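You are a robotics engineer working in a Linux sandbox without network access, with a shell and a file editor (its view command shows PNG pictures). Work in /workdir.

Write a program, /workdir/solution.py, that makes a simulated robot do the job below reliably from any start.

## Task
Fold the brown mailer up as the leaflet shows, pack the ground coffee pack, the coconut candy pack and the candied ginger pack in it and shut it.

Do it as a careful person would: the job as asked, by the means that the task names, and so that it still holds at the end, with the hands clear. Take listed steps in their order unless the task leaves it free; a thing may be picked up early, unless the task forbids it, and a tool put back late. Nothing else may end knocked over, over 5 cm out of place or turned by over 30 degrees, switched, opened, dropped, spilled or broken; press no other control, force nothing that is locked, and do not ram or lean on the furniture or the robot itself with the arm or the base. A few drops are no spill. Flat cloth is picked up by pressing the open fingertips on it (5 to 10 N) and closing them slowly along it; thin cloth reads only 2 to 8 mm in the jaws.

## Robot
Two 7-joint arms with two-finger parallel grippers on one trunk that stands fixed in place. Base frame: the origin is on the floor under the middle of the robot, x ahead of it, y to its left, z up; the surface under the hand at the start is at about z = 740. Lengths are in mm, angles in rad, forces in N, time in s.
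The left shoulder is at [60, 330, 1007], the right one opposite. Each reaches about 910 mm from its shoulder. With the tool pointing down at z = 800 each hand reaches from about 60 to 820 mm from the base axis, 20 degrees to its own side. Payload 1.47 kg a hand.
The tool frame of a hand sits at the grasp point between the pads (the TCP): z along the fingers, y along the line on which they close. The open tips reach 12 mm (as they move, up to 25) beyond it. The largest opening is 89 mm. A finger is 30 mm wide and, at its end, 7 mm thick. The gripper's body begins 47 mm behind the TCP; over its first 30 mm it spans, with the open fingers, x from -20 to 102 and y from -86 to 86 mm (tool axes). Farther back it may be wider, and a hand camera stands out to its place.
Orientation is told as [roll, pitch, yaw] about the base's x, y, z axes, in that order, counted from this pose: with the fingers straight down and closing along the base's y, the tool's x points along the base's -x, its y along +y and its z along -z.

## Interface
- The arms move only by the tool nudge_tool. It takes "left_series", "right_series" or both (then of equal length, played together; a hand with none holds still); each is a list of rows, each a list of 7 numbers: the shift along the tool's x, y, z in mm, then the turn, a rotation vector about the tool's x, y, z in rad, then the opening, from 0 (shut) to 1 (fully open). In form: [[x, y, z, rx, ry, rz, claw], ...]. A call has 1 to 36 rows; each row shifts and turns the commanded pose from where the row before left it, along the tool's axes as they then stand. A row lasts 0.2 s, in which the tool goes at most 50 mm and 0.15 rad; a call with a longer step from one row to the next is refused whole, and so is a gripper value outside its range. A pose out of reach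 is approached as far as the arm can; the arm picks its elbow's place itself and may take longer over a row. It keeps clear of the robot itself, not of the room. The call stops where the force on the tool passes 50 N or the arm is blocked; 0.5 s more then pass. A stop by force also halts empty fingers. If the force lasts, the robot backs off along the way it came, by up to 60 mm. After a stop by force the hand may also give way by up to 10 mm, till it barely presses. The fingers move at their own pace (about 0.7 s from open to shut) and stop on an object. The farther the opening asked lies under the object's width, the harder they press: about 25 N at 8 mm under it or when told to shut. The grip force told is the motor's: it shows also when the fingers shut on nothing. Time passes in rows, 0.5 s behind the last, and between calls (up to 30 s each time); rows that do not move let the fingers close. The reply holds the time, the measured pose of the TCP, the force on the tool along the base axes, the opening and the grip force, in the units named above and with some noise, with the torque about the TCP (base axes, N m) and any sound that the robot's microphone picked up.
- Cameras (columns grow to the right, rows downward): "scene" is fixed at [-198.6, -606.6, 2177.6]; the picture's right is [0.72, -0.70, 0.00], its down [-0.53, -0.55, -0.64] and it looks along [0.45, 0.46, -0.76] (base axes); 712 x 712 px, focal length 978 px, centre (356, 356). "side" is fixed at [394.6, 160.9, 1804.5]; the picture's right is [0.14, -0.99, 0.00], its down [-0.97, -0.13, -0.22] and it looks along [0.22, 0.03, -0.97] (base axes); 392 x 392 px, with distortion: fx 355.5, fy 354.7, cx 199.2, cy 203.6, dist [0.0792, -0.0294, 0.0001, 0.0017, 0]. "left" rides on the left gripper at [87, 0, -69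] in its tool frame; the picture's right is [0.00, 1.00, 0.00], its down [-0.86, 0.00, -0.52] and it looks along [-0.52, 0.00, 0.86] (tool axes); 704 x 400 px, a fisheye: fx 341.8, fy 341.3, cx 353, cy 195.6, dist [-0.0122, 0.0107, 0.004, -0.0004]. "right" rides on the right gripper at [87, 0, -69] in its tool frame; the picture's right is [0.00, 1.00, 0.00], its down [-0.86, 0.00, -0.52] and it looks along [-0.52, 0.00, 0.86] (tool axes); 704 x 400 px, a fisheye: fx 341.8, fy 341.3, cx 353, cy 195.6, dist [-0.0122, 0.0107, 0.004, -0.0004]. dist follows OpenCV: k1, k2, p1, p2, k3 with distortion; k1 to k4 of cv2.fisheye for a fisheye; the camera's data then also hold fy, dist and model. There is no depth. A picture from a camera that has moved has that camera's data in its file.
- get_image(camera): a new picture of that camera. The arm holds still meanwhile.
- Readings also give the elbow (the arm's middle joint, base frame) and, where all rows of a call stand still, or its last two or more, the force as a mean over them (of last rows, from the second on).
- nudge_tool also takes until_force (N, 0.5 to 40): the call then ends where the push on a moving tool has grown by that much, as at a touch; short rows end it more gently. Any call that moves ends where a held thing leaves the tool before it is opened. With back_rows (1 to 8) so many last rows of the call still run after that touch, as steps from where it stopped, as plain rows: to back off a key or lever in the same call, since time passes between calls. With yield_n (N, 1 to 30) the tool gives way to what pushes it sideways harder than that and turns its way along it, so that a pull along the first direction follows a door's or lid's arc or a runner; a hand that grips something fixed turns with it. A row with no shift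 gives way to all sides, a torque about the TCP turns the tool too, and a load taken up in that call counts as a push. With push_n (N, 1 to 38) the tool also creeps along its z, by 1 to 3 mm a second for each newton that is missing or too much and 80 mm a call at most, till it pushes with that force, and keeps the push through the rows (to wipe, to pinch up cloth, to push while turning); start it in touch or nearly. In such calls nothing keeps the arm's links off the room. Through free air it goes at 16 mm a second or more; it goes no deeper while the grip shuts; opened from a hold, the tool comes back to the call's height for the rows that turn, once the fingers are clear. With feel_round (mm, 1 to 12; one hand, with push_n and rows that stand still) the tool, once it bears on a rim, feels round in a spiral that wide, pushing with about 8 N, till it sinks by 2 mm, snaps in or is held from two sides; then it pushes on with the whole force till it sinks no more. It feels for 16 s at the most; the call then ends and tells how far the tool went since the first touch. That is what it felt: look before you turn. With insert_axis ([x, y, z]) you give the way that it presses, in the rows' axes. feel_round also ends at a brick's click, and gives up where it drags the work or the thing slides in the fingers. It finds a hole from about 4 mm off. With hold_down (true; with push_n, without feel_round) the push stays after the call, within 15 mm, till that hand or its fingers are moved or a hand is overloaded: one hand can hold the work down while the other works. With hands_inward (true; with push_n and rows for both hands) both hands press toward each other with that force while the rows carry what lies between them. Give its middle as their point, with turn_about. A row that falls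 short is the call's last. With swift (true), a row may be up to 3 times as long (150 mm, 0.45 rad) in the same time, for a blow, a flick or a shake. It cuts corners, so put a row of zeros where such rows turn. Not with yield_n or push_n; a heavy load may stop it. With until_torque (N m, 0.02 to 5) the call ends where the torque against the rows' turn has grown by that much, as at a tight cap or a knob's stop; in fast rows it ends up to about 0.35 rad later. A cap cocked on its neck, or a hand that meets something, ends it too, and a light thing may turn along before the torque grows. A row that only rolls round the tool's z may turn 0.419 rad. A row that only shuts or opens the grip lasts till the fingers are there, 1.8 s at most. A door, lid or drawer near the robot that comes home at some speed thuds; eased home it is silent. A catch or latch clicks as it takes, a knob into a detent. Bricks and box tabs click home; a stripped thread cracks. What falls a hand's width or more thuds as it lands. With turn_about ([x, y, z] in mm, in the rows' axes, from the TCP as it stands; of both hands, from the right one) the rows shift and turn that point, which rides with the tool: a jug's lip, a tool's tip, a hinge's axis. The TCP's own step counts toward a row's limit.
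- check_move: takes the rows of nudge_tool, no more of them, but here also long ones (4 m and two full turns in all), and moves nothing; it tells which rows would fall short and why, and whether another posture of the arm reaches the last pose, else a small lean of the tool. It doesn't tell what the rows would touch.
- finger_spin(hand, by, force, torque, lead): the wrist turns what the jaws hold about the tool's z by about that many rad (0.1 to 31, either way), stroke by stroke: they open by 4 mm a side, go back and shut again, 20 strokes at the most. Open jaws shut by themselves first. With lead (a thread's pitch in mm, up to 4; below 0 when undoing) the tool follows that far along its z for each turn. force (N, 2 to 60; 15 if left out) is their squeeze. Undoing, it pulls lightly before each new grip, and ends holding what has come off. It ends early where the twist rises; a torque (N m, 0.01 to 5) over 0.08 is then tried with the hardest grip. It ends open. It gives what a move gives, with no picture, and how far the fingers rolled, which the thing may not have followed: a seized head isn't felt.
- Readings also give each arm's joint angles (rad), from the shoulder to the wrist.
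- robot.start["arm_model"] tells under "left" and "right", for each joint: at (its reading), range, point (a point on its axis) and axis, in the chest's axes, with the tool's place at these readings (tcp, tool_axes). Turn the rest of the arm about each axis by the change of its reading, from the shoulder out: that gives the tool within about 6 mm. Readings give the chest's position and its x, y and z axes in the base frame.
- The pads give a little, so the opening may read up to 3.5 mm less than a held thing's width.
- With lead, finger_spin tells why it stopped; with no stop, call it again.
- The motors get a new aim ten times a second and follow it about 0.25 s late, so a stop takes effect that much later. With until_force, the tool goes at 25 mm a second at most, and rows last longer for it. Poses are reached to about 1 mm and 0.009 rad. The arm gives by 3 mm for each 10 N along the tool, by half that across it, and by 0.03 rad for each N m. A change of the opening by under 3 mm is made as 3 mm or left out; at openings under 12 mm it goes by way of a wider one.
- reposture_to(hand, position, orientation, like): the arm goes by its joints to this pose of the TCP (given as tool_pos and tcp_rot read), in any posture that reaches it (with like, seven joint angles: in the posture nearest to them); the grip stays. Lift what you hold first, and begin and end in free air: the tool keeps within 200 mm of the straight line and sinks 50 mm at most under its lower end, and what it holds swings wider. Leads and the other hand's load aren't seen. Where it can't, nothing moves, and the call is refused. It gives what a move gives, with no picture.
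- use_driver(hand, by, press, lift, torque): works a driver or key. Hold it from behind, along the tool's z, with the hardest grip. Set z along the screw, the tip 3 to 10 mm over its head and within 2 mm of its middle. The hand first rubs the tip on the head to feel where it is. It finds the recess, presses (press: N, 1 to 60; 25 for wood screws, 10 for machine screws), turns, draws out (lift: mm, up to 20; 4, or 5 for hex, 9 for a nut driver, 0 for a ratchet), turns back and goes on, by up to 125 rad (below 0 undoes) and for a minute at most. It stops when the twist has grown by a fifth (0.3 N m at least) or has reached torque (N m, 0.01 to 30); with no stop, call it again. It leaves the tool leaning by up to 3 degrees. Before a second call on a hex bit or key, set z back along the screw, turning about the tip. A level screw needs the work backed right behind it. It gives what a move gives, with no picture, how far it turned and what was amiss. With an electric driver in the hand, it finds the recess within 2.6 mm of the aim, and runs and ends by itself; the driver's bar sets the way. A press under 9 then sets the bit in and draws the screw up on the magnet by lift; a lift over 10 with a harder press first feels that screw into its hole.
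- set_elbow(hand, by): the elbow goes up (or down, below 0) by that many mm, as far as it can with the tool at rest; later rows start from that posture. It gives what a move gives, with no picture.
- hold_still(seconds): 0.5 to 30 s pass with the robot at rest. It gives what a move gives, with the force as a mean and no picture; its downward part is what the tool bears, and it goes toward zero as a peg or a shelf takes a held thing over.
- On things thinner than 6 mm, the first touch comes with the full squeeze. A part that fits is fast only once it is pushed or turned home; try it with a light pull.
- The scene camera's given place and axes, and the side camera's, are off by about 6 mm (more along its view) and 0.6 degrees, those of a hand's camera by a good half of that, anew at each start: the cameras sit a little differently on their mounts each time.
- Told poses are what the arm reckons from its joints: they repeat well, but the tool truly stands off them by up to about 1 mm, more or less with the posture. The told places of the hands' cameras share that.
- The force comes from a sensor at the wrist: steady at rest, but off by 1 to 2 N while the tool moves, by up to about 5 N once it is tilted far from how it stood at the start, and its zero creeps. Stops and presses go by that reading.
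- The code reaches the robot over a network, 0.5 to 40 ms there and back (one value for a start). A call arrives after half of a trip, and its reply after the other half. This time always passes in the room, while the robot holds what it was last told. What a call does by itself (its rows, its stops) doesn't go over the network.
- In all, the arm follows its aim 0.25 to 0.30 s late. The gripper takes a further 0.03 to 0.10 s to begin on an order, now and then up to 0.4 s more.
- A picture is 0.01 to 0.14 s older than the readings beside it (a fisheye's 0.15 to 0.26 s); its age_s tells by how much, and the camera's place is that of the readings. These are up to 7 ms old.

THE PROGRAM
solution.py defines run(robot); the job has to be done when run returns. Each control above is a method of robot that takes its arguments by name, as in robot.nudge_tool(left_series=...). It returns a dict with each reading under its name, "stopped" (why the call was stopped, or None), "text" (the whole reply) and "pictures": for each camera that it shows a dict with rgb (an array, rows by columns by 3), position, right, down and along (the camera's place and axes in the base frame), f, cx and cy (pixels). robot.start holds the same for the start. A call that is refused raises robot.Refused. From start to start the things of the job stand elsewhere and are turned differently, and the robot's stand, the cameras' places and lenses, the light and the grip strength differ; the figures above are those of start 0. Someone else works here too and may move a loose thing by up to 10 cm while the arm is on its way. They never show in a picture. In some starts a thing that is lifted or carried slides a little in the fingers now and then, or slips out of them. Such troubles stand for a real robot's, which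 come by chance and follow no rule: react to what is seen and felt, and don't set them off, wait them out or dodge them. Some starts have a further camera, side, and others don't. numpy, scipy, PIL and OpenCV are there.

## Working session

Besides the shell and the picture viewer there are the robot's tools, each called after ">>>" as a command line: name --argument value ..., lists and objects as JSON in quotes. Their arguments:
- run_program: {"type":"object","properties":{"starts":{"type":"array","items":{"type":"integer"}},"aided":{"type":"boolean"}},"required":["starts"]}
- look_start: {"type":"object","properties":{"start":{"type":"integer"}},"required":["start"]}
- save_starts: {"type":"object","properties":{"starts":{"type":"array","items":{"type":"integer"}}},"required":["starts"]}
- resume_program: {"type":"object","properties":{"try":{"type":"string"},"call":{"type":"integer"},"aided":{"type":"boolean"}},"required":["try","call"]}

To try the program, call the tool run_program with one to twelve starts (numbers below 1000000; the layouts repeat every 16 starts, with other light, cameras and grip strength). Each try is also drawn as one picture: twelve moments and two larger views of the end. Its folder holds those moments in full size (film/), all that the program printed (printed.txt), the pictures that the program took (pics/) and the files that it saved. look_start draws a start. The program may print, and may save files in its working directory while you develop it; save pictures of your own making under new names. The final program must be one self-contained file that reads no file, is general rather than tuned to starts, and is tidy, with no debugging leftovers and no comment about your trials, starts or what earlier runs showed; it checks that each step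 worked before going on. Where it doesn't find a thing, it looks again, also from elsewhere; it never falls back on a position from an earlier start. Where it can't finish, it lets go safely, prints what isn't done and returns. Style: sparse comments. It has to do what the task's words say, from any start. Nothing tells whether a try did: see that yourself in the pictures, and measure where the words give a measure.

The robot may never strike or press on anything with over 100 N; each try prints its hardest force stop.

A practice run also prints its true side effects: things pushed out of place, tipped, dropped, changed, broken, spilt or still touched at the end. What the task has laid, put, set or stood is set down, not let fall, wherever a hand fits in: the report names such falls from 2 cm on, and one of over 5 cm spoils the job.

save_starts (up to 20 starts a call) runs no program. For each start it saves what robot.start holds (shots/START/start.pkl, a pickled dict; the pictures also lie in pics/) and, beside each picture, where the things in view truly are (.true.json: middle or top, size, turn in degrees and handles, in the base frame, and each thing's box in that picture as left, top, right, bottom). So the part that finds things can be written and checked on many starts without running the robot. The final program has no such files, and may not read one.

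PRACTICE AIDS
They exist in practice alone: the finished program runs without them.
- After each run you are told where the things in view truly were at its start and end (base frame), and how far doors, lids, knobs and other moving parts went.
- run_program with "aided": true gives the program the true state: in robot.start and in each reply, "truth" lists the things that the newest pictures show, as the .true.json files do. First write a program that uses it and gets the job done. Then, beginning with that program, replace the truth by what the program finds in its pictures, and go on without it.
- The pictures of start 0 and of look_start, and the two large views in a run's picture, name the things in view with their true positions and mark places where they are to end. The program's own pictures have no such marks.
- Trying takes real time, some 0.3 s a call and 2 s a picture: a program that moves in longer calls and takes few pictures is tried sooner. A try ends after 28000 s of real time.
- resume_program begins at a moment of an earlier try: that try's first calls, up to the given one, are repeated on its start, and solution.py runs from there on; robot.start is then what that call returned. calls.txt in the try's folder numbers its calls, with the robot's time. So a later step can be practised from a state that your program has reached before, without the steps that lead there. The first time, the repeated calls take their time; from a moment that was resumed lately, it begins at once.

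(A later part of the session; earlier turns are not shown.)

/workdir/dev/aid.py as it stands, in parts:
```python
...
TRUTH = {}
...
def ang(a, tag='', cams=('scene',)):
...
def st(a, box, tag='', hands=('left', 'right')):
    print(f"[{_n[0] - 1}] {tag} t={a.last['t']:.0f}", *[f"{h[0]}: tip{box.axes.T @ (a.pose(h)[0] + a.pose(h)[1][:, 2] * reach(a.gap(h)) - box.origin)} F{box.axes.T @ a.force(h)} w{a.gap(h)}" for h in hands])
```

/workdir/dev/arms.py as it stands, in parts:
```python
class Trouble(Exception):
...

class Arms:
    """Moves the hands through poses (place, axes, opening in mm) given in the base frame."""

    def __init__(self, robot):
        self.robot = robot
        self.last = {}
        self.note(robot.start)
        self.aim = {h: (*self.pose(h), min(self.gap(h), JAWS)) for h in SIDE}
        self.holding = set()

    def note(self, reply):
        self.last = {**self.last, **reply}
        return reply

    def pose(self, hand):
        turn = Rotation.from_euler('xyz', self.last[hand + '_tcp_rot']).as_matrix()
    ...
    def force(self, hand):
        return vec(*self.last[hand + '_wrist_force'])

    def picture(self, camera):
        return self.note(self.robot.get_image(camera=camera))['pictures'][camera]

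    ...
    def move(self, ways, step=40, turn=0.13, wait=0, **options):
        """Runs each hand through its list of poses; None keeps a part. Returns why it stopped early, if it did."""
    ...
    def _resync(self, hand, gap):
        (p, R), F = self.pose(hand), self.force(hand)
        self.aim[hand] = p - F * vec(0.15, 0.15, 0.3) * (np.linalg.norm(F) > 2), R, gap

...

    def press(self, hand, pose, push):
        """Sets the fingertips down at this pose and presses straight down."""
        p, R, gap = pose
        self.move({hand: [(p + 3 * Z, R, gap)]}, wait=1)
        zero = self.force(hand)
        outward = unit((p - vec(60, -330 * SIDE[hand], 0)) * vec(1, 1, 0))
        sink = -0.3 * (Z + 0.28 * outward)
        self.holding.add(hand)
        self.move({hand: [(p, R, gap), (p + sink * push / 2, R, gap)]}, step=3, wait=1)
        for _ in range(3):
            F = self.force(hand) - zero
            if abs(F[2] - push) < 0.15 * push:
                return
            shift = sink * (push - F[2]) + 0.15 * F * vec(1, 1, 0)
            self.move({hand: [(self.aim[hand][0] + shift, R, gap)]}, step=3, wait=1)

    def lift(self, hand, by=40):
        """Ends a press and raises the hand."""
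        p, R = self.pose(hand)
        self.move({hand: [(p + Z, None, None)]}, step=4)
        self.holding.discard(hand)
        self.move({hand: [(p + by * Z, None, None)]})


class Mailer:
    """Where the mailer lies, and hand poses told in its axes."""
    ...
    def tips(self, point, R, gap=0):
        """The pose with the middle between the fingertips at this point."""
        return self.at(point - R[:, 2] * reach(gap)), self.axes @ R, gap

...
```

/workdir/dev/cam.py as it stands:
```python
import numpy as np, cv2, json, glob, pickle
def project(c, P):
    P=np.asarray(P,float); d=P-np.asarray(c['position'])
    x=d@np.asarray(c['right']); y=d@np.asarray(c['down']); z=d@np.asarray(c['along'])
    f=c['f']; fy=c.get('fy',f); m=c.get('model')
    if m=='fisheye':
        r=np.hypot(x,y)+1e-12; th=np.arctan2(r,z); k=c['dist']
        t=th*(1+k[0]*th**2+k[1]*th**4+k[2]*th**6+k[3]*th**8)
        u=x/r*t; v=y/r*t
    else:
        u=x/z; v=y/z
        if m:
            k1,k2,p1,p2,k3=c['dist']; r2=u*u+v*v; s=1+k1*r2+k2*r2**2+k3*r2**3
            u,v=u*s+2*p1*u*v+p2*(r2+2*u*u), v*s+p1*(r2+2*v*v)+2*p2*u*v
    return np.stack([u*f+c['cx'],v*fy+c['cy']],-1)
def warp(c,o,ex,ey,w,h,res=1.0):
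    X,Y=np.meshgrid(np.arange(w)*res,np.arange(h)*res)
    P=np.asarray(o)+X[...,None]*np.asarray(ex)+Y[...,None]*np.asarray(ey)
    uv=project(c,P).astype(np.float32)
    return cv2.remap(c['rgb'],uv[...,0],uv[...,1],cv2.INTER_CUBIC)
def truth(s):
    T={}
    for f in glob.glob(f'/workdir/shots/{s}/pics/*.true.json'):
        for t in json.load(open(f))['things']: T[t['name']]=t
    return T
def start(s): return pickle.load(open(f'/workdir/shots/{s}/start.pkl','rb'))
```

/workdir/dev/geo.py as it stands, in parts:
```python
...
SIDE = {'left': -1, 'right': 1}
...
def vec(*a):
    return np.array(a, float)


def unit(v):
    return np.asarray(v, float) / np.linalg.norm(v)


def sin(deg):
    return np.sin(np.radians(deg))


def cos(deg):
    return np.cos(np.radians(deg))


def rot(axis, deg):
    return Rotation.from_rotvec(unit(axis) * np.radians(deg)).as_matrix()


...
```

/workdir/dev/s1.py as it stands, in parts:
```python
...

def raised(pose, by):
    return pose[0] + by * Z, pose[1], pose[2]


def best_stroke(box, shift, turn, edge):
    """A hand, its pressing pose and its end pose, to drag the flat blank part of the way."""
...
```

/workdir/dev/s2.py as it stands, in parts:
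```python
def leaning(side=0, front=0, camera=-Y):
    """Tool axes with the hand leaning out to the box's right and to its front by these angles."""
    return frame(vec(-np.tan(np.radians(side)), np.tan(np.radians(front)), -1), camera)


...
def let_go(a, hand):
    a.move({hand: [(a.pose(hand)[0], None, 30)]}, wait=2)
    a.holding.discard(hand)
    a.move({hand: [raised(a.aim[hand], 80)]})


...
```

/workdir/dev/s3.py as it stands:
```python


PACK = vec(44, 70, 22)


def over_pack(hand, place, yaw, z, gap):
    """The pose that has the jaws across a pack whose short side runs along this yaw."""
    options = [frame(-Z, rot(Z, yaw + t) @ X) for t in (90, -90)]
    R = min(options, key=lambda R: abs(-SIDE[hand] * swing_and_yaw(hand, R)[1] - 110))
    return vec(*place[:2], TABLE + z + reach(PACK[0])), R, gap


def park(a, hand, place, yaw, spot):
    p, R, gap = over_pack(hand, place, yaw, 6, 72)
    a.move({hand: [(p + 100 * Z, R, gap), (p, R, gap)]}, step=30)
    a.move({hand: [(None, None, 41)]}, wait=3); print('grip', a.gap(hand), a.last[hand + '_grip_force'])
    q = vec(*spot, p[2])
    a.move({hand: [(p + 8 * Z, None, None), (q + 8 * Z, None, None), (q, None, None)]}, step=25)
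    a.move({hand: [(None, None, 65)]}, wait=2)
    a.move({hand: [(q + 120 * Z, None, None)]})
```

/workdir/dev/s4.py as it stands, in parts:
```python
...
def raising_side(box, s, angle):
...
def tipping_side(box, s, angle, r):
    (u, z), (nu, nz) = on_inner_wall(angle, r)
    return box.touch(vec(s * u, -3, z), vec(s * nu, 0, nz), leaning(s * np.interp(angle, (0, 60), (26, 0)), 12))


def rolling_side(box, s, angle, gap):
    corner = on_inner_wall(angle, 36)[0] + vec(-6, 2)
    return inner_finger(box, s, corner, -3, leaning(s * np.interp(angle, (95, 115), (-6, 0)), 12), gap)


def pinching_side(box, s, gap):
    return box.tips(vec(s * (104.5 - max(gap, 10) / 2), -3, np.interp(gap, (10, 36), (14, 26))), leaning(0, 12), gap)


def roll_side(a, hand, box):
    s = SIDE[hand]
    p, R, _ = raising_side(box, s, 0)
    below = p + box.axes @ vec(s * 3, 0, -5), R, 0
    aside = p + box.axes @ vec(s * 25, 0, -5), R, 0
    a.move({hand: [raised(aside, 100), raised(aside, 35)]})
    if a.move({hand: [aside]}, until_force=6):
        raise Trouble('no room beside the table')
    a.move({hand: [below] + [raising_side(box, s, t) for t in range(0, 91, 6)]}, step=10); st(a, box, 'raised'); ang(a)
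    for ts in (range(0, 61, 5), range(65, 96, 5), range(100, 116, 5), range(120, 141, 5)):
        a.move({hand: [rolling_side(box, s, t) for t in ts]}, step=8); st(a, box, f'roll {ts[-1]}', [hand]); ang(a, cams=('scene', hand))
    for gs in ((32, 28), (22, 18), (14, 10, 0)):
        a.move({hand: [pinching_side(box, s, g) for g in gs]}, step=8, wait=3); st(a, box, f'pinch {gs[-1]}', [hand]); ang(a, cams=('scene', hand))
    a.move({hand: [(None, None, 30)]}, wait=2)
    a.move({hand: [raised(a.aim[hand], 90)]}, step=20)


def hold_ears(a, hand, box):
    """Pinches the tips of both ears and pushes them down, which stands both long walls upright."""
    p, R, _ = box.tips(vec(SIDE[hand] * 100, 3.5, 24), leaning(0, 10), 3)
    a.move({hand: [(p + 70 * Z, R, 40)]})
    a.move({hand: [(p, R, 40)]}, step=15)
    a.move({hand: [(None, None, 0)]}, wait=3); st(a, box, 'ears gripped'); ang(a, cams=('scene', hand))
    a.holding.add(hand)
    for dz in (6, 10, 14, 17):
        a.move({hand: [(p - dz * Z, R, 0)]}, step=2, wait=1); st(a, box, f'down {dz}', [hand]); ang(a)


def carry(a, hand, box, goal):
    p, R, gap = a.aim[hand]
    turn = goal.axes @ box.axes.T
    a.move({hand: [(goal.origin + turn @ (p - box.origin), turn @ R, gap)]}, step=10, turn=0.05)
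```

```bash
cd /workdir && cat > /tmp/w.py <<'EOF'
import sys; sys.path.insert(0,'dev')
from cam import *
from geo import rot,Z,vec
def load(p):
    c=json.load(open(p+'.json')); c['rgb']=cv2.imread(p+'.png'); return c
ims=[]
for p,(x,y,yaw),s in (('runs/027_start7/pics/151_left',(501,21,-90),-1),('runs/027_start7/pics/173_right',(501,22,-90),1),('runs/027_start7/pics/183_right',(501,22,-90),1)):
    c=load(p); A=rot(Z,yaw); o=vec(x,y,743)+A@vec(s*100-40,40,0)
    im=warp(c,o,A[:,0],-A[:,1],480,480,1/6)
    for u in range(-40,41,10): cv2.line(im,((u+40)*6,0),((u+40)*6,12),(0,255,255),1)
    ims.append(im)
cv2.imwrite('/tmp/m.png',np.vstack([np.hstack(ims),cv2.resize(np.hstack([cv2.imread('runs/027_start7/pics/151_left.png'),cv2.imread('runs/027_start7/pics/173_right.png')]),(1440,409))]))
EOF
python3 /tmp/w.py
```

```text
(no output)
```

View /tmp/m.png

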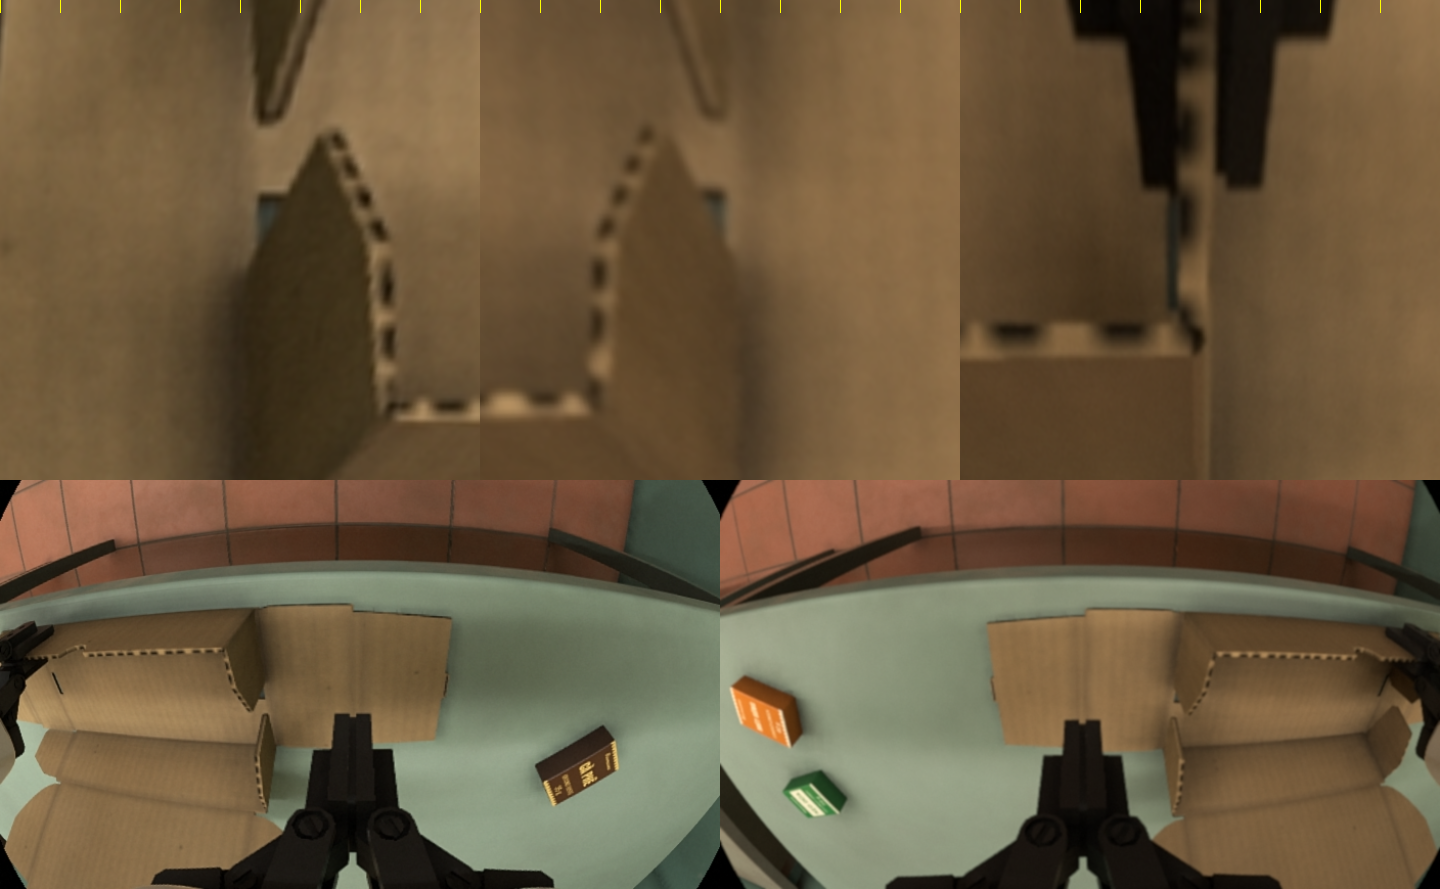

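```bash
cd /workdir/dev
cat > e21.py <<'EOF'


def run(robot):
    a = Arms(robot); box = ang(a, cams=('scene', 'right'))
    a.holding.add('right'); a._resync('right', 0); a._resync('left', 15)
    hand, s = 'left', -1
    def do(tag, poses, **k):
        a.move({hand: poses}, **k); st(a, box, tag, [hand]); ang(a, cams=(hand,))
        print('    ', [round(TRUTH['left ' + n]['now'], 1) for n in ('outer wall', 'wall top', 'inner wall')], a.last['left_grip_force'], a.last['left_torque'])
    def tilted(gap, roll, z):
        R = leaning(s * roll, 12)
        return box.tips(vec(s * (104.5 - gap / 2 + (55 - z) * sin(-roll)), -3, z), R, gap)
    for z in (13, 10, 7):
        do(f'z {z}', [tilted(15, -11, z)], step=2, wait=3)
    a.picture('right')
    p, R, _ = tilted(15, -11, 8)
    do('shut', [(p, R, 0)], wait=5)
    do('shut down', [(p - 4 * Z, R, 0)], step=2, wait=5)
    a.picture('right')
    a.move({hand: [(None, None, 30)]}, wait=2)
    a.move({hand: [raised(a.aim[hand], 90)]}, step=20); ang(a, 'left side', ('scene', 'left'))
EOF
./mk.sh geo.py arms.py aid.py s1.py s2.py s3.py s4.py e21.py
```

```text
ok
```

>>> resume_program --try "031_start7" --call 221 --aided true

```text
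start 7: the program ran to its end; ended at 371 s after 18 calls; force stops 0; side effects: sh box right front ear is still touched; sh box right back ear is still touched; picture: runs/032_start7/film.png
truly, at the start (base frame, mm): brown mailer middle [572.0, 72.0, 741.0], turned -87.0 degrees; ground coffee pack middle [580.0, 370.0, 751.0], turned 35.0 degrees; brown mailer inside top [576.0, 72.0, 743.0], turned -87.0 degrees; coconut candy pack middle [694.0, -144.0, 751.0], turned -159.0 degrees; candied ginger pack middle [524.0, -211.0, 751.0], turned 161.0 degrees; brown mailer left inner wall middle [564.0, 261.0, 741.0], turned to 0.0 degrees (shut 90.0, open 0.0); brown mailer left wall top middle [565.0, 232.0, 741.0], turned to -0.0 degrees (shut 90.0, open 0.0); brown mailer left back ear middle [644.0, 198.0, 741.0], turned to 0.0 degrees (shut 90.0, open 0.0); brown mailer left outer wall middle [567.0, 202.0, 741.0], turned to -0.0 degrees (shut 90.0, open 0.0); brown mailer left lid wing middle [722.0, 190.0, 741.0], turned to 0.0 degrees (shut 90.0, open 0.0); brown mailer left front ear middle [490.0, 191.0, 741.0], turned to -0.0 degrees (shut 90.0, open 0.0); brown mailer back wall middle [650.0, 76.0, 741.0], turned to -0.0 degrees (shut 90.0, open 0.0); brown mailer lid middle [727.0, 79.0, 741.0], turned to -0.0 degrees (shut 90.0, open 0.0); brown mailer front wall middle [495.0, 69.0, 741.0], turned to 0.0 degrees (shut 90.0, open 0.0); brown mailer right front ear middle [501.0, -53.0, 741.0], turned to -0.0 degrees (shut 90.0, open 0.0); brown mailer tuck flap middle [799.0, 82.0, 741.0], turned to -0.0 degrees (shut 90.0, open 0.0)
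truly, at the end (base frame, mm): brown mailer middle [458.0, 23.0, 741.0], turned -78.0 degrees; ground coffee pack middle [580.0, 370.0, 751.0], turned 35.0 degrees; brown mailer inside top [462.0, 24.0, 743.0], turned -78.0 degrees; coconut candy pack middle [630.0, -420.0, 751.0], turned -159.0 degrees; candied ginger pack middle [520.0, -419.0, 751.0], turned 161.0 degrees; brown mailer right front ear middle [451.0, -81.0, 766.0], turned to 89.7 degrees (shut 90.0, open 0.0); brown mailer right back ear middle [507.0, -69.0, 766.0], turned to 89.9 degrees (shut 90.0, open 0.0); brown mailer right outer wall middle [485.0, -105.0, 742.0], turned to 0.5 degrees (shut 90.0, open 0.0); brown mailer left lid wing middle [484.0, 141.0, 845.0], turned to -0.2 degrees (shut 90.0, open 0.0); brown mailer left wall top middle [438.0, 120.0, 796.0], turned to 70.0 degrees (shut 90.0, open 0.0); brown mailer right wall top middle [491.0, -134.0, 742.0], turned to 0.0 degrees (shut 90.0, open 0.0); brown mailer left inner wall middle [439.0, 117.0, 771.0], turned to 108.8 degrees (shut 90.0, open 0.0); brown mailer right lid wing middle [529.0, -76.0, 845.0], turned to 1.3 degrees (shut 90.0, open 0.0); brown mailer left outer wall middle [438.0, 124.0, 768.0], turned to 90.3 degrees (shut 90.0, open 0.0); brown mailer right inner wall middle [496.0, -162.0, 742.0], turned to -0.0 degrees (shut 90.0, open 0.0); brown mailer front wall middle [409.0, 12.0, 768.0], turned to 91.5 degrees (shut 90.0, open 0.0)
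truly, parts that move: brown mailer left inner wall turns from 90 (shut) to 0 (open) degrees: 0 at the start, 0 to 111.6 on the way, 108.8 at the end; brown mailer left wall top turns from 90 (shut) to 0 (open) degrees: -0 at the start, -0 to 82.4 on the way, 70 at the end; brown mailer left back ear turns from 90 (shut) to 0 (open) degrees: 0 at the start, 0 to 90 on the way, 89.7 at the end; brown mailer left outer wall turns from 90 (shut) to 0 (open) degrees: -0 at the start, -0 to 90.5 on the way, 90.3 at the end; brown mailer left lid wing turns from 90 (shut) to 0 (open) degrees: 0 at the start, -0.2 to 0 on the way, -0.2 at the end; brown mailer left front ear turns from 90 (shut) to 0 (open) degrees: -0 at the start, -0 to 90 on the way, 89.7 at the end; brown mailer back wall turns from 90 (shut) to 0 (open) degrees: -0 at the start, -0 to -0 on the way, -0 at the end; brown mailer lid turns from 90 (shut) to 0 (open) degrees: -0 at the start, -0 to -0 on the way, -0 at the end
[2]  (chain 92) 458 22 741 -78 0 lbe=90 lfe=90 liw=111 low=90 lwt=69 rbe=90 rfe=90 rlw=1
[3] z 13 t=360 l: tip[-104.2   -3.2   15.9] F[ 0.3 -0.9  6.8] w16.4
[4]  (chain 92) 458 22 741 -78 0 lbe=90 lfe=90 liw=111 low=90 lwt=69 rbe=90 rfe=90 rlw=1
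     [90.5, 69.4, 110.6] 5.0 [-0.2, -0.03, 0.06]
[5] z 10 t=362 l: tip[-103.9   -2.9   13.1] F[-0.3 -0.5  7.7] w17.6
[6]  (chain 92) 458 22 741 -78 0 lbe=90 lfe=90 liw=110 low=90 lwt=70 rbe=90 rfe=90 rlw=1
     [90.5, 70.1, 109.9] 7.0 [-0.33, -0.06, 0.12]
[7] z 7 t=363 l: tip[-103.9   -2.6   11.5] F[0.9 0.  8.4] w18.1
[8]  (chain 92) 458 22 741 -78 0 lbe=90 lfe=90 liw=109 low=90 lwt=71 rbe=90 rfe=90 rlw=1
     [90.5, 71.0, 109.1] 7.5 [-0.35, -0.08, 0.14]
[10] shut t=365 l: tip[-104.1   -1.7   11.1] F[0.9 0.6 6.1] w16.8
[11]  (chain 92) 458 23 741 -78 0 lbe=90 lfe=90 liw=109 low=90 lwt=71 rbe=90 rfe=90 rlw=1
     [90.5, 70.8, 109.3] 26.2 [-0.92, -0.22, 0.43]
[12] shut down t=367 l: tip[-104.1   -1.7   11.1] F[-3.4 -0.5 14.3] w16.8
[13]  (chain 92) 458 23 741 -78 0 lbe=90 lfe=90 liw=109 low=90 lwt=71 rbe=90 rfe=90 rlw=1
     [90.5, 70.9, 109.2] 26.5 [-0.92, -0.08, 0.43]
  [15] note: ["left hand out of reach, approached as far as the arm can: row 1 (row 1: the arm can't take that pose from this posture; short by 0.0 mm and 0.052 rad)"]
[18] left side (chain 92) 458 23 741 -78 0 lbe=90 lfe=90 liw=109 low=90 lwt=70 rbe=90 rfe=90 rlw=1
```

```bash
cd /workdir/dev && cat > e22.py <<'EOF'


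def run(robot):
    a = Arms(robot); box = ang(a, cams=('scene', 'right'))
    a.holding.add('right'); a._resync('right', 0)
    hand, s = 'left', -1
    def show(tag):
        st(a, box, tag, [hand]); ang(a, cams=(hand,))
        print('    ', [round(TRUTH['left ' + n]['now'], 1) for n in ('outer wall', 'wall top', 'inner wall')])
    R = leaning(0, 12)
    pose = box.tips(vec(s * 98.5, 0, 61), R)
    a.move({hand: [raised(pose, 40)]}); a.move({hand: [raised(pose, 4)]}, wait=4); show('above')
    for push in (5, 12, 20, 32):
        a.move({hand: [(None, None, None)]}, wait=8, push_n=push); show(f'push {push}')
    a.move({hand: [raised(pose, 40)]}, step=10); show('up')
    let_go(a, 'right'); ang(a, 'end', ('scene', 'left', 'right'))
EOF
./mk.sh geo.py arms.py aid.py s1.py s2.py s3.py s4.py e22.py; cd ..;  f=$(ls runs/032_start7/pics/*right.png | tail -1; ls runs/032_start7/pics/*left.png | tail -1); python3 dev/mont.py /tmp/m.png 2 1.0 $f
```

```text
ok
```

>>> resume_program --try "032_start7" --call 239 --aided true

```text
start 7: the program ran to its end; ended at 387 s after 20 calls; force stops 0; side effects: none; picture: runs/033_start7/film.png
truly, at the start (base frame, mm): brown mailer middle [572.0, 72.0, 741.0], turned -87.0 degrees; ground coffee pack middle [580.0, 370.0, 751.0], turned 35.0 degrees; brown mailer inside top [576.0, 72.0, 743.0], turned -87.0 degrees; coconut candy pack middle [694.0, -144.0, 751.0], turned -159.0 degrees; candied ginger pack middle [524.0, -211.0, 751.0], turned 161.0 degrees; brown mailer left inner wall middle [564.0, 261.0, 741.0], turned to 0.0 degrees (shut 90.0, open 0.0); brown mailer left wall top middle [565.0, 232.0, 741.0], turned to -0.0 degrees (shut 90.0, open 0.0); brown mailer left back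 ear middle [644.0, 198.0, 741.0], turned to 0.0 degrees (shut 90.0, open 0.0); brown mailer left outer wall middle [567.0, 202.0, 741.0], turned to -0.0 degrees (shut 90.0, open 0.0); brown mailer left lid wing middle [722.0, 190.0, 741.0], turned to 0.0 degrees (shut 90.0, open 0.0); brown mailer left front ear middle [490.0, 191.0, 741.0], turned to -0.0 degrees (shut 90.0, open 0.0); brown mailer back wall middle [650.0, 76.0, 741.0], turned to -0.0 degrees (shut 90.0, open 0.0); brown mailer lid middle [727.0, 79.0, 741.0], turned to -0.0 degrees (shut 90.0, open 0.0); brown mailer front wall middle [495.0, 69.0, 741.0], turned to 0.0 degrees (shut 90.0, open 0.0); brown mailer right front ear middle [501.0, -53.0, 741.0], turned to -0.0 degrees (shut 90.0, open 0.0); brown mailer tuck flap middle [799.0, 82.0, 741.0], turned to -0.0 degrees (shut 90.0, open 0.0)
truly, at the end (base frame, mm): brown mailer middle [459.0, 22.0, 741.0], turned -78.0 degrees; ground coffee pack middle [580.0, 370.0, 751.0], turned 35.0 degrees; brown mailer inside top [463.0, 23.0, 743.0], turned -78.0 degrees; coconut candy pack middle [630.0, -420.0, 751.0], turned -159.0 degrees; candied ginger pack middle [520.0, -419.0, 751.0], turned 161.0 degrees; brown mailer right lid wing middle [530.0, -76.0, 845.0], turned to 1.3 degrees (shut 90.0, open 0.0); brown mailer left lid wing middle [484.0, 141.0, 845.0], turned to -0.2 degrees (shut 90.0, open 0.0); brown mailer left wall top middle [438.0, 120.0, 794.0], turned to 93.9 degrees (shut 90.0, open 0.0); brown mailer right back ear middle [508.0, -71.0, 766.0], turned to 85.8 degrees (shut 90.0, open 0.0); brown mailer right front ear middle [452.0, -82.0, 766.0], turned to 88.9 degrees (shut 90.0, open 0.0); brown mailer left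 outer wall middle [438.0, 124.0, 768.0], turned to 89.5 degrees (shut 90.0, open 0.0); brown mailer left inner wall middle [439.0, 117.0, 768.0], turned to 85.3 degrees (shut 90.0, open 0.0); brown mailer left front ear middle [410.0, 114.0, 766.0], turned to 89.4 degrees (shut 90.0, open 0.0); brown mailer right outer wall middle [486.0, -105.0, 742.0], turned to 0.0 degrees (shut 90.0, open 0.0); brown mailer lid middle [507.0, 33.0, 844.0], turned to 0.6 degrees (shut 90.0, open 0.0); brown mailer right wall top middle [492.0, -134.0, 742.0], turned to 0.0 degrees (shut 90.0, open 0.0)
truly, parts that move: brown mailer left inner wall turns from 90 (shut) to 0 (open) degrees: 0 at the start, 0 to 111.1 on the way, 85.3 at the end; brown mailer left wall top turns from 90 (shut) to 0 (open) degrees: -0 at the start, -0 to 94.1 on the way, 93.9 at the end; brown mailer left back ear turns from 90 (shut) to 0 (open) degrees: 0 at the start, 0 to 90 on the way, 89.7 at the end; brown mailer left outer wall turns from 90 (shut) to 0 (open) degrees: -0 at the start, -0 to 90.5 on the way, 89.5 at the end; brown mailer left lid wing turns from 90 (shut) to 0 (open) degrees: 0 at the start, -0.2 to 0 on the way, -0.2 at the end; brown mailer left front ear turns from 90 (shut) to 0 (open) degrees: -0 at the start, -0 to 90.2 on the way, 89.4 at the end; brown mailer back wall turns from 90 (shut) to 0 (open) degrees: -0 at the start, -0 to -0 on the way, -0 at the end; brown mailer lid turns from 90 (shut) to 0 (open) degrees: -0 at the start, -0 to 0.6 on the way, 0.6 at the end
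[2]  (chain 91) 458 23 741 -78 0 fw=92 lbe=90 liw=109 low=90 lwt=70 rbe=90 rfe=90 rlw=1
[4] above t=373 l: tip[-98.2  -0.   64.9] F[-0.7  0.  -0.3] w0.0
[5]  (chain 91) 458 23 741 -78 0 lfe=90 liw=109 low=90 lwt=70 rbe=90 rfe=90 rlw=1
     [90.1, 70.0, 108.8]
[6] push 5 t=376 l: tip[-97.4   0.7  59.4] F[-1.  -1.2  5. ] w0.0
[7]  (chain 91) 458 23 741 -78 0 lfe=90 liw=101 low=90 lwt=78 rbe=90 rfe=90 rlw=1
     [89.8, 77.8, 101.3]
  [8] note: ['heard: click']
[8] push 12 t=378 l: tip[-96.8   0.7  58.9] F[-2.6 -3.3 11.6] w0.0
[9]  (chain 92) 459 23 741 -78 0 lfe=90 liw=98 low=90 lwt=81 rbe=90 rfe=90 rlw=1
     [90.2, 80.9, 98.2]
[10] push 20 t=381 l: tip[-96.    0.6  57.8] F[-5.3 -5.8 20.1] w0.0
[11]  (chain 92) 459 23 741 -78 0 lfe=90 liw=89 low=90 lwt=90 rbe=91 rfe=90 rlw=1
     [90.5, 90.0, 89.2]
[12] push 32 t=383 l: tip[-95.6   0.9  57.3] F[-7.7 -7.6 30.1] w0.0
[13]  (chain 92) 459 23 741 -78 0 lfe=90 liw=85 low=90 lwt=94 rbe=92 rfe=92 rlw=1
     [90.5, 94.1, 85.2]
[14] up t=385 l: tip[-102.     2.    95.4] F[-0.6  0.  -0.3] w0.0
[15]  (chain 92) 460 23 741 -78 0 lfe=90 liw=85 low=90 lwt=94 rbe=92 rfe=92 rlw=1
     [90.4, 93.9, 85.3]
[20] end (chain 91) 459 22 741 -78 0 lfe=89 liw=85 low=90 lwt=94 rbe=86 rfe=89 rlw=1
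```

View /tmp/m.png

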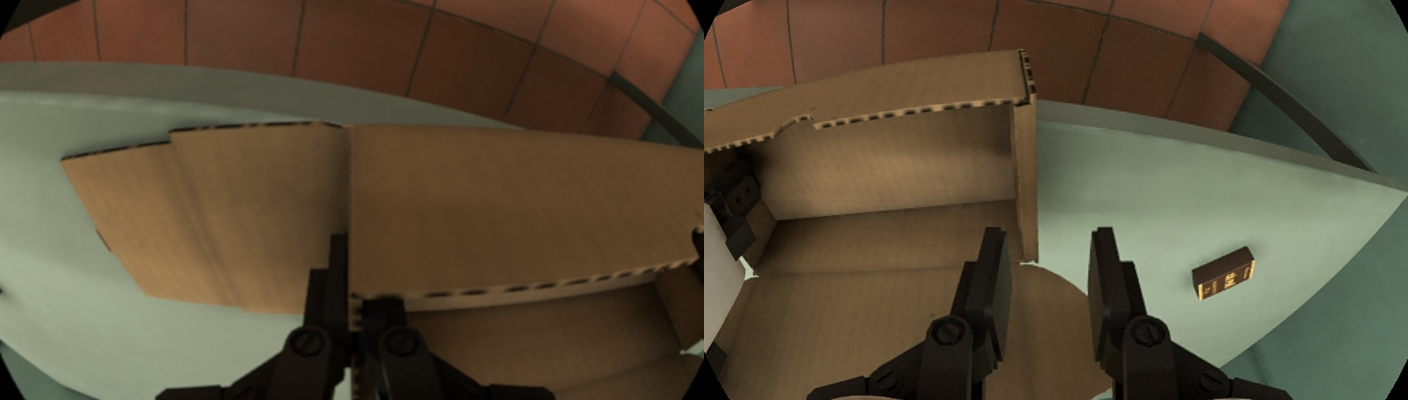

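```bash
cd /workdir/dev
cat > e21.py <<'EOF'


def run(robot):
    a = Arms(robot); box = ang(a)
    a.holding.add('right'); a._resync('right', 0); a._resync('left', 18)
    hand, s = 'left', -1
    def do(tag, poses, **k):
        a.move({hand: poses}, **k); st(a, box, tag, [hand]); ang(a, cams=(hand,))
        print('    ', [round(TRUTH['left ' + n]['now'], 1) for n in ('outer wall', 'wall top', 'inner wall')], a.last['left_grip_force'], a.last['left_torque'])
    def tilted(roll, z, ask=None):
        gap = 10 * cos(roll) + (55 - z) * sin(roll)
        p, R, _ = box.tips(vec(s * (94.5 + gap / 2), -3, z), leaning(-s * roll, 12), gap)
        return p, R, gap if ask is None else ask
    do('r5', [tilted(5, 22, 18)], step=3, wait=1)
    do('shut', [tilted(5, 22, 0)], step=3, wait=3)
    for roll, z in ((8, 19), (11, 16), (14, 13), (14, 10), (14, 7)):
        do(f'roll {roll} {z}', [tilted(roll, z, 0)], step=2, turn=0.03, wait=2)
    a.move({hand: [(*a.pose(hand), 34)]}, wait=2)
    a.move({hand: [raised(a.aim[hand], 70)]}, step=20); ang(a, 'left side', ('scene', 'left'))
EOF
./mk.sh geo.py arms.py aid.py s1.py s2.py s3.py s4.py e21.py
```

```text
ok
```

>>> resume_program --try "030_start7" --call 201 --aided true

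```text
start 7: the program ran to its end; ended at 360 s after 19 calls; force stops 0; side effects: sh box right front ear is still touched; sh box right back ear is still touched; picture: runs/034_start7/film.png
truly, at the start (base frame, mm): brown mailer middle [572.0, 72.0, 741.0], turned -87.0 degrees; ground coffee pack middle [580.0, 370.0, 751.0], turned 35.0 degrees; brown mailer inside top [576.0, 72.0, 743.0], turned -87.0 degrees; coconut candy pack middle [694.0, -144.0, 751.0], turned -159.0 degrees; candied ginger pack middle [524.0, -211.0, 751.0], turned 161.0 degrees; brown mailer left inner wall middle [564.0, 261.0, 741.0], turned to 0.0 degrees (shut 90.0, open 0.0); brown mailer left wall top middle [565.0, 232.0, 741.0], turned to -0.0 degrees (shut 90.0, open 0.0); brown mailer left back ear middle [644.0, 198.0, 741.0], turned to 0.0 degrees (shut 90.0, open 0.0); brown mailer left outer wall middle [567.0, 202.0, 741.0], turned to -0.0 degrees (shut 90.0, open 0.0); brown mailer left lid wing middle [722.0, 190.0, 741.0], turned to 0.0 degrees (shut 90.0, open 0.0); brown mailer left front ear middle [490.0, 191.0, 741.0], turned to -0.0 degrees (shut 90.0, open 0.0); brown mailer back wall middle [650.0, 76.0, 741.0], turned to -0.0 degrees (shut 90.0, open 0.0); brown mailer lid middle [727.0, 79.0, 741.0], turned to -0.0 degrees (shut 90.0, open 0.0); brown mailer front wall middle [495.0, 69.0, 741.0], turned to 0.0 degrees (shut 90.0, open 0.0); brown mailer right front ear middle [501.0, -53.0, 741.0], turned to -0.0 degrees (shut 90.0, open 0.0); brown mailer tuck flap middle [799.0, 82.0, 741.0], turned to -0.0 degrees (shut 90.0, open 0.0)
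truly, at the end (base frame, mm): brown mailer middle [457.0, 22.0, 741.0], turned -78.0 degrees; ground coffee pack middle [580.0, 370.0, 751.0], turned 35.0 degrees; brown mailer inside top [461.0, 22.0, 743.0], turned -78.0 degrees; coconut candy pack middle [630.0, -420.0, 751.0], turned -159.0 degrees; candied ginger pack middle [520.0, -419.0, 751.0], turned 161.0 degrees; brown mailer right front ear middle [450.0, -82.0, 766.0], turned to 90.4 degrees (shut 90.0, open 0.0); brown mailer right back ear middle [506.0, -70.0, 766.0], turned to 90.4 degrees (shut 90.0, open 0.0); brown mailer right outer wall middle [484.0, -106.0, 742.0], turned to 0.5 degrees (shut 90.0, open 0.0); brown mailer left wall top middle [437.0, 119.0, 795.0], turned to 74.2 degrees (shut 90.0, open 0.0); brown mailer left lid wing middle [482.0, 140.0, 845.0], turned to -0.2 degrees (shut 90.0, open 0.0); brown mailer right wall top middle [490.0, -135.0, 742.0], turned to 0.0 degrees (shut 90.0, open 0.0); brown mailer left inner wall middle [438.0, 116.0, 771.0], turned to 104.7 degrees (shut 90.0, open 0.0); brown mailer left outer wall middle [436.0, 123.0, 768.0], turned to 90.3 degrees (shut 90.0, open 0.0); brown mailer right lid wing middle [527.0, -77.0, 845.0], turned to 1.4 degrees (shut 90.0, open 0.0); brown mailer right inner wall middle [496.0, -163.0, 742.0], turned to -0.0 degrees (shut 90.0, open 0.0); brown mailer front wall middle [407.0, 11.0, 768.0], turned to 91.5 degrees (shut 90.0, open 0.0)
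truly, parts that move: brown mailer left inner wall turns from 90 (shut) to 0 (open) degrees: 0 at the start, 0 to 111.6 on the way, 104.7 at the end; brown mailer left wall top turns from 90 (shut) to 0 (open) degrees: -0 at the start, -0 to 82.4 on the way, 74.2 at the end; brown mailer left back ear turns from 90 (shut) to 0 (open) degrees: 0 at the start, 0 to 0 on the way, 0 at the end; brown mailer left outer wall turns from 90 (shut) to 0 (open) degrees: -0 at the start, -0 to 90.5 on the way, 90.3 at the end; brown mailer left lid wing turns from 90 (shut) to 0 (open) degrees: 0 at the start, -0.2 to 0 on the way, -0.2 at the end; brown mailer left front ear turns from 90 (shut) to 0 (open) degrees: -0 at the start, -0 to 89.9 on the way, 89.7 at the end; brown mailer back wall turns from 90 (shut) to 0 (open) degrees: -0 at the start, -0 to -0 on the way, -0 at the end; brown mailer lid turns from 90 (shut) to 0 (open) degrees: -0 at the start, -0 to -0 on the way, -0 at the end
[1]  (chain 91) 458 21 741 -78 0 lfe=90 liw=83 low=90 lwt=82 rbe=90 rfe=90 rlw=1
[2] r5 t=349 l: tip[-99.2  -3.7  22.1] F[3.2 0.8 0.4] w20.9
[3]  (chain 91) 456 23 742 -78 0 lfe=90 liw=85 low=90 lwt=81 rbe=90 rfe=90 rlw=1
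     [89.8, 80.6, 85.3] 9.5 [-0.5, -0.2, 0.11]
[4] shut t=351 l: tip[-101.9   -3.4   22.7] F[-5.9 -0.1  3.9] w10.8
[5]  (chain 92) 457 22 742 -78 1 lfe=90 liw=112 low=90 lwt=68 rbe=90 rfe=90 rlw=1
     [90.5, 68.4, 111.6] 28.0 [-0.86, -0.07, -0.06]
[6] roll 8 19 t=352 l: tip[-102.8   -3.1   20.8] F[-6.5 -0.1  6.1] w12.5
[7]  (chain 92) 457 22 741 -78 0 lfe=90 liw=111 low=90 lwt=69 rbe=90 rfe=90 rlw=1
     [90.5, 69.2, 110.8] 27.9 [-0.96, -0.17, 0.02]
[8] roll 11 16 t=354 l: tip[-103.5   -3.    20.5] F[-8.2 -1.  12.2] w14.4
[9]  (chain 92) 457 22 741 -78 0 lfe=90 liw=110 low=90 lwt=70 rbe=90 rfe=90 rlw=1
     [90.5, 70.5, 109.6] 27.8 [-0.98, -0.22, 0.1]
[10] roll 14 13 t=355 l: tip[-104.3   -3.    20.2] F[-10.   -3.   19.1] w16.4
[11]  (chain 92) 457 22 741 -78 0 lfe=90 liw=109 low=90 lwt=72 rbe=90 rfe=90 rlw=1
     [90.5, 71.6, 108.6] 27.8 [-0.94, -0.17, 0.11]
[12] roll 14 10 t=356 l: tip[-104.2   -3.    20.1] F[-10.3  -2.4  25.3] w16.4
[13]  (chain 92) 457 22 741 -78 0 lfe=90 liw=108 low=90 lwt=73 rbe=90 rfe=90 rlw=1
     [90.5, 72.6, 107.6] 27.3 [-0.93, -0.03, 0.11]
[14] roll 14 7 t=358 l: tip[-104.6   -2.3   18.3] F[-11.2  -3.   28.4] w18.8
[15]  (chain 92) 457 22 741 -78 0 lfe=90 liw=106 low=90 lwt=74 rbe=90 rfe=90 rlw=1
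     [90.5, 73.8, 106.4] 26.2 [-0.81, -0.13, 0.5]
[19] left side (chain 92) 457 22 741 -78 0 fw=92 lfe=90 liw=105 low=90 lwt=74 rbe=90 rfe=90 rlw=1
```

```bash
cd /workdir/dev && python3 - <<'EOF'
s=open('arms.py').read()
i=s.index('    def press(self'); j=s.index('    def lift(self')
s=s[:i]+'''    def bear(self, hand, push, most=30, zero=0):
        """Sinks the hand, by that many mm at most, till it pushes straight down with this force."""
        self.holding.add(hand)
        start = self.aim[hand][0]
        outward = unit((start - vec(60, -330 * SIDE[hand], 0)) * vec(1, 1, 0))
        for _ in range(12):
            p, F = self.aim[hand][0], self.force(hand) - zero
            down = min(0.3 * (push - F[2]), 5, most - start[2] + p[2])
            if abs(down) < 0.04 * push:
                return abs(F[2] - push) < 0.2 * push
            self.move({hand: [(p - down * (Z + 0.28 * outward) + 0.1 * F * vec(1, 1, 0), None, None)]}, step=2.5, wait=1)
        return False

    def press(self, hand, pose, push):
        """Sets the fingertips down at this pose and presses straight down."""
        self.move({hand: [raised(pose, 3)]}, wait=1)
        zero = self.force(hand)
        self.move({hand: [pose]})
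        return self.bear(hand, push, 0.3 * push + 8, zero)

'''+s[j:]
s=s.replace('''        self.last = {}
''','''        self.last, self.clicks = {}, 0
''').replace('''        self.last = {**self.last, **reply}
''','''        self.last = {**self.last, **reply}
        self.clicks += 'click' in reply.get('text', '').partition('heard:')[2].partition('\\n')[0]
''').replace('''class Arms:''','''def raised(pose, by):
    return pose[0] + by * Z, pose[1], pose[2]


class Arms:''')
open('arms.py','w').write(s)
s=open('s1.py').read()
s=s.replace('''def raised(pose, by):
    return pose[0] + by * Z, pose[1], pose[2]


''','')
open('s1.py','w').write(s)
s=open('s4.py').read()
i=s.index('def pinching_side')
s=s[:i]+'''def pinching_side(box, s, gap):
    return box.tips(vec(s * (104.5 - gap / 2), -3, np.interp(gap, (10, 36), (14, 26))), leaning(0, 12), gap)


def wringing_side(box, s, roll, z):
    """The jaws lean inward on the double wall: the inner tip at its foot, the outer pad at its top."""
    gap = 10 * cos(roll) + (55 - z) * sin(roll)
    return box.tips(vec(s * (94.5 + gap / 2), -3, z), leaning(-s * roll, 12), gap)[:2] + (0,)


def roll_side(a, hand, box):
    s = SIDE[hand]
    p, R, _ = raising_side(box, s, 0)
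    below = p + box.axes @ vec(s * 3, 0, -5), R, 0
    aside = p + box.axes @ vec(s * 25, 0, -5), R, 0
    a.move({hand: [raised(aside, 100), raised(aside, 35)]})
    if a.move({hand: [aside]}, until_force=6):
        raise Trouble('no room beside the table')
    a.move({hand: [below] + [raising_side(box, s, t) for t in range(0, 91, 6)]}, step=10); st(a, box, 'raised'); ang(a)
    a.move({hand: [tipping_side(box, s, t, 18) for t in range(0, 106, 5)]}, step=8, wait=15); st(a, box, 'tipped', [hand]); ang(a)
    a.move({hand: [tipping_side(box, s, 90, 18), tipping_side(box, s, 88, 36)]
            + [rolling_side(box, s, 90, gap) for gap in range(0, 61, 10)]}, step=4)
    a.move({hand: [rolling_side(box, s, t, np.interp(t, (115, 130, 140), (60, 46, 38))) for t in range(95, 141, 5)]}, step=8); st(a, box, 'rolled', [hand]); ang(a, cams=('scene', hand))
    a.move({hand: [pinching_side(box, s, gap) for gap in (32, 28, 22, 18)]}, step=8, wait=2); st(a, box, 'pinched', [hand]); ang(a, cams=(hand,))
    a.move({hand: [wringing_side(box, s, 5, 22)]}, step=3, wait=4)
    a.move({hand: [wringing_side(box, s, 14, 16)]}, step=2, turn=0.03)
    a.bear(hand, 28, 12); st(a, box, 'wrung', [hand]); ang(a, cams=(hand,))
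    release(a, hand, 34); ang(a, 'released', cams=(hand,))
    a.press(hand, box.tips(vec(s * 98.5, 0, 60), leaning(0, 12)), 22); st(a, box, f'pressed, clicks {a.clicks}', [hand]); ang(a, cams=(hand,))
    a.lift(hand, 30)


def release(a, hand, gap, by=60):
    a.move({hand: [(*a.pose(hand), None)]}, step=3)
    a.move({hand: [(None, None, gap)]}, wait=2)
    a.holding.discard(hand)
    a.move({hand: [raised(a.aim[hand], by)]}, step=20)


def hold_ears(a, hand, box):
    """Pinches the tips of both ears and pushes them down, which stands both long walls upright."""
    p, R, _ = box.tips(vec(SIDE[hand] * 100, 3.5, 24), leaning(0, 10), 3)
    a.move({hand: [(p + 70 * Z, R, 40)]})
    a.move({hand: [(p, R, 40)]}, step=15)
    a.move({hand: [(None, None, 0)]}, wait=3)
    a.bear(hand, 27, 25); st(a, box, 'ears down', [hand]); ang(a)
    a.bear(hand, 10)


def hold_side(a, hand, box):
    p, R, _ = box.tips(vec(SIDE[hand] * 99.5, -3, 22), leaning(0, 12), 10)
    a.move({hand: [(p + 60 * Z, R, 34)]})
    a.move({hand: [(p, R, 34)]}, step=15)
    a.move({hand: [(None, None, 0)]}, wait=3)
    a.bear(hand, 5, 4)


def carry(a, hand, box, goal):
    p, R, gap = a.aim[hand]
    turn = goal.axes @ box.axes.T
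    a.move({hand: [(goal.origin + turn @ (p - box.origin), turn @ R, gap)]}, step=10, turn=0.05)
'''
open('s4.py','w').write(s)
EOF
cat > e23.py <<'EOF'


def run(robot):
    a = Arms(robot); edge = 430; box = ang(a)
    hold_side(a, 'left', box); st(a, box, 'held'); box = ang(a)
    a.move({'right': [box.tips(vec(230, -40, 130), leaning(30))]})
    carry(a, 'left', box, Mailer(edge + 25, 0, -102)); st(a, box, 'carried'); box = ang(a, 'carried')
    roll_side(a, 'right', box); box = ang(a, 'right side', ('scene', 'right'))
    carry(a, 'left', box, Mailer(edge + 75, 0, -90)); st(a, box, 'carried'); box = ang(a, 'carried')
    release(a, 'left', 34); ang(a, 'end', ('scene', 'left', 'right'))
EOF
./mk.sh geo.py arms.py aid.py s1.py s2.py s3.py s4.py e23.py
```

```text
ok
```

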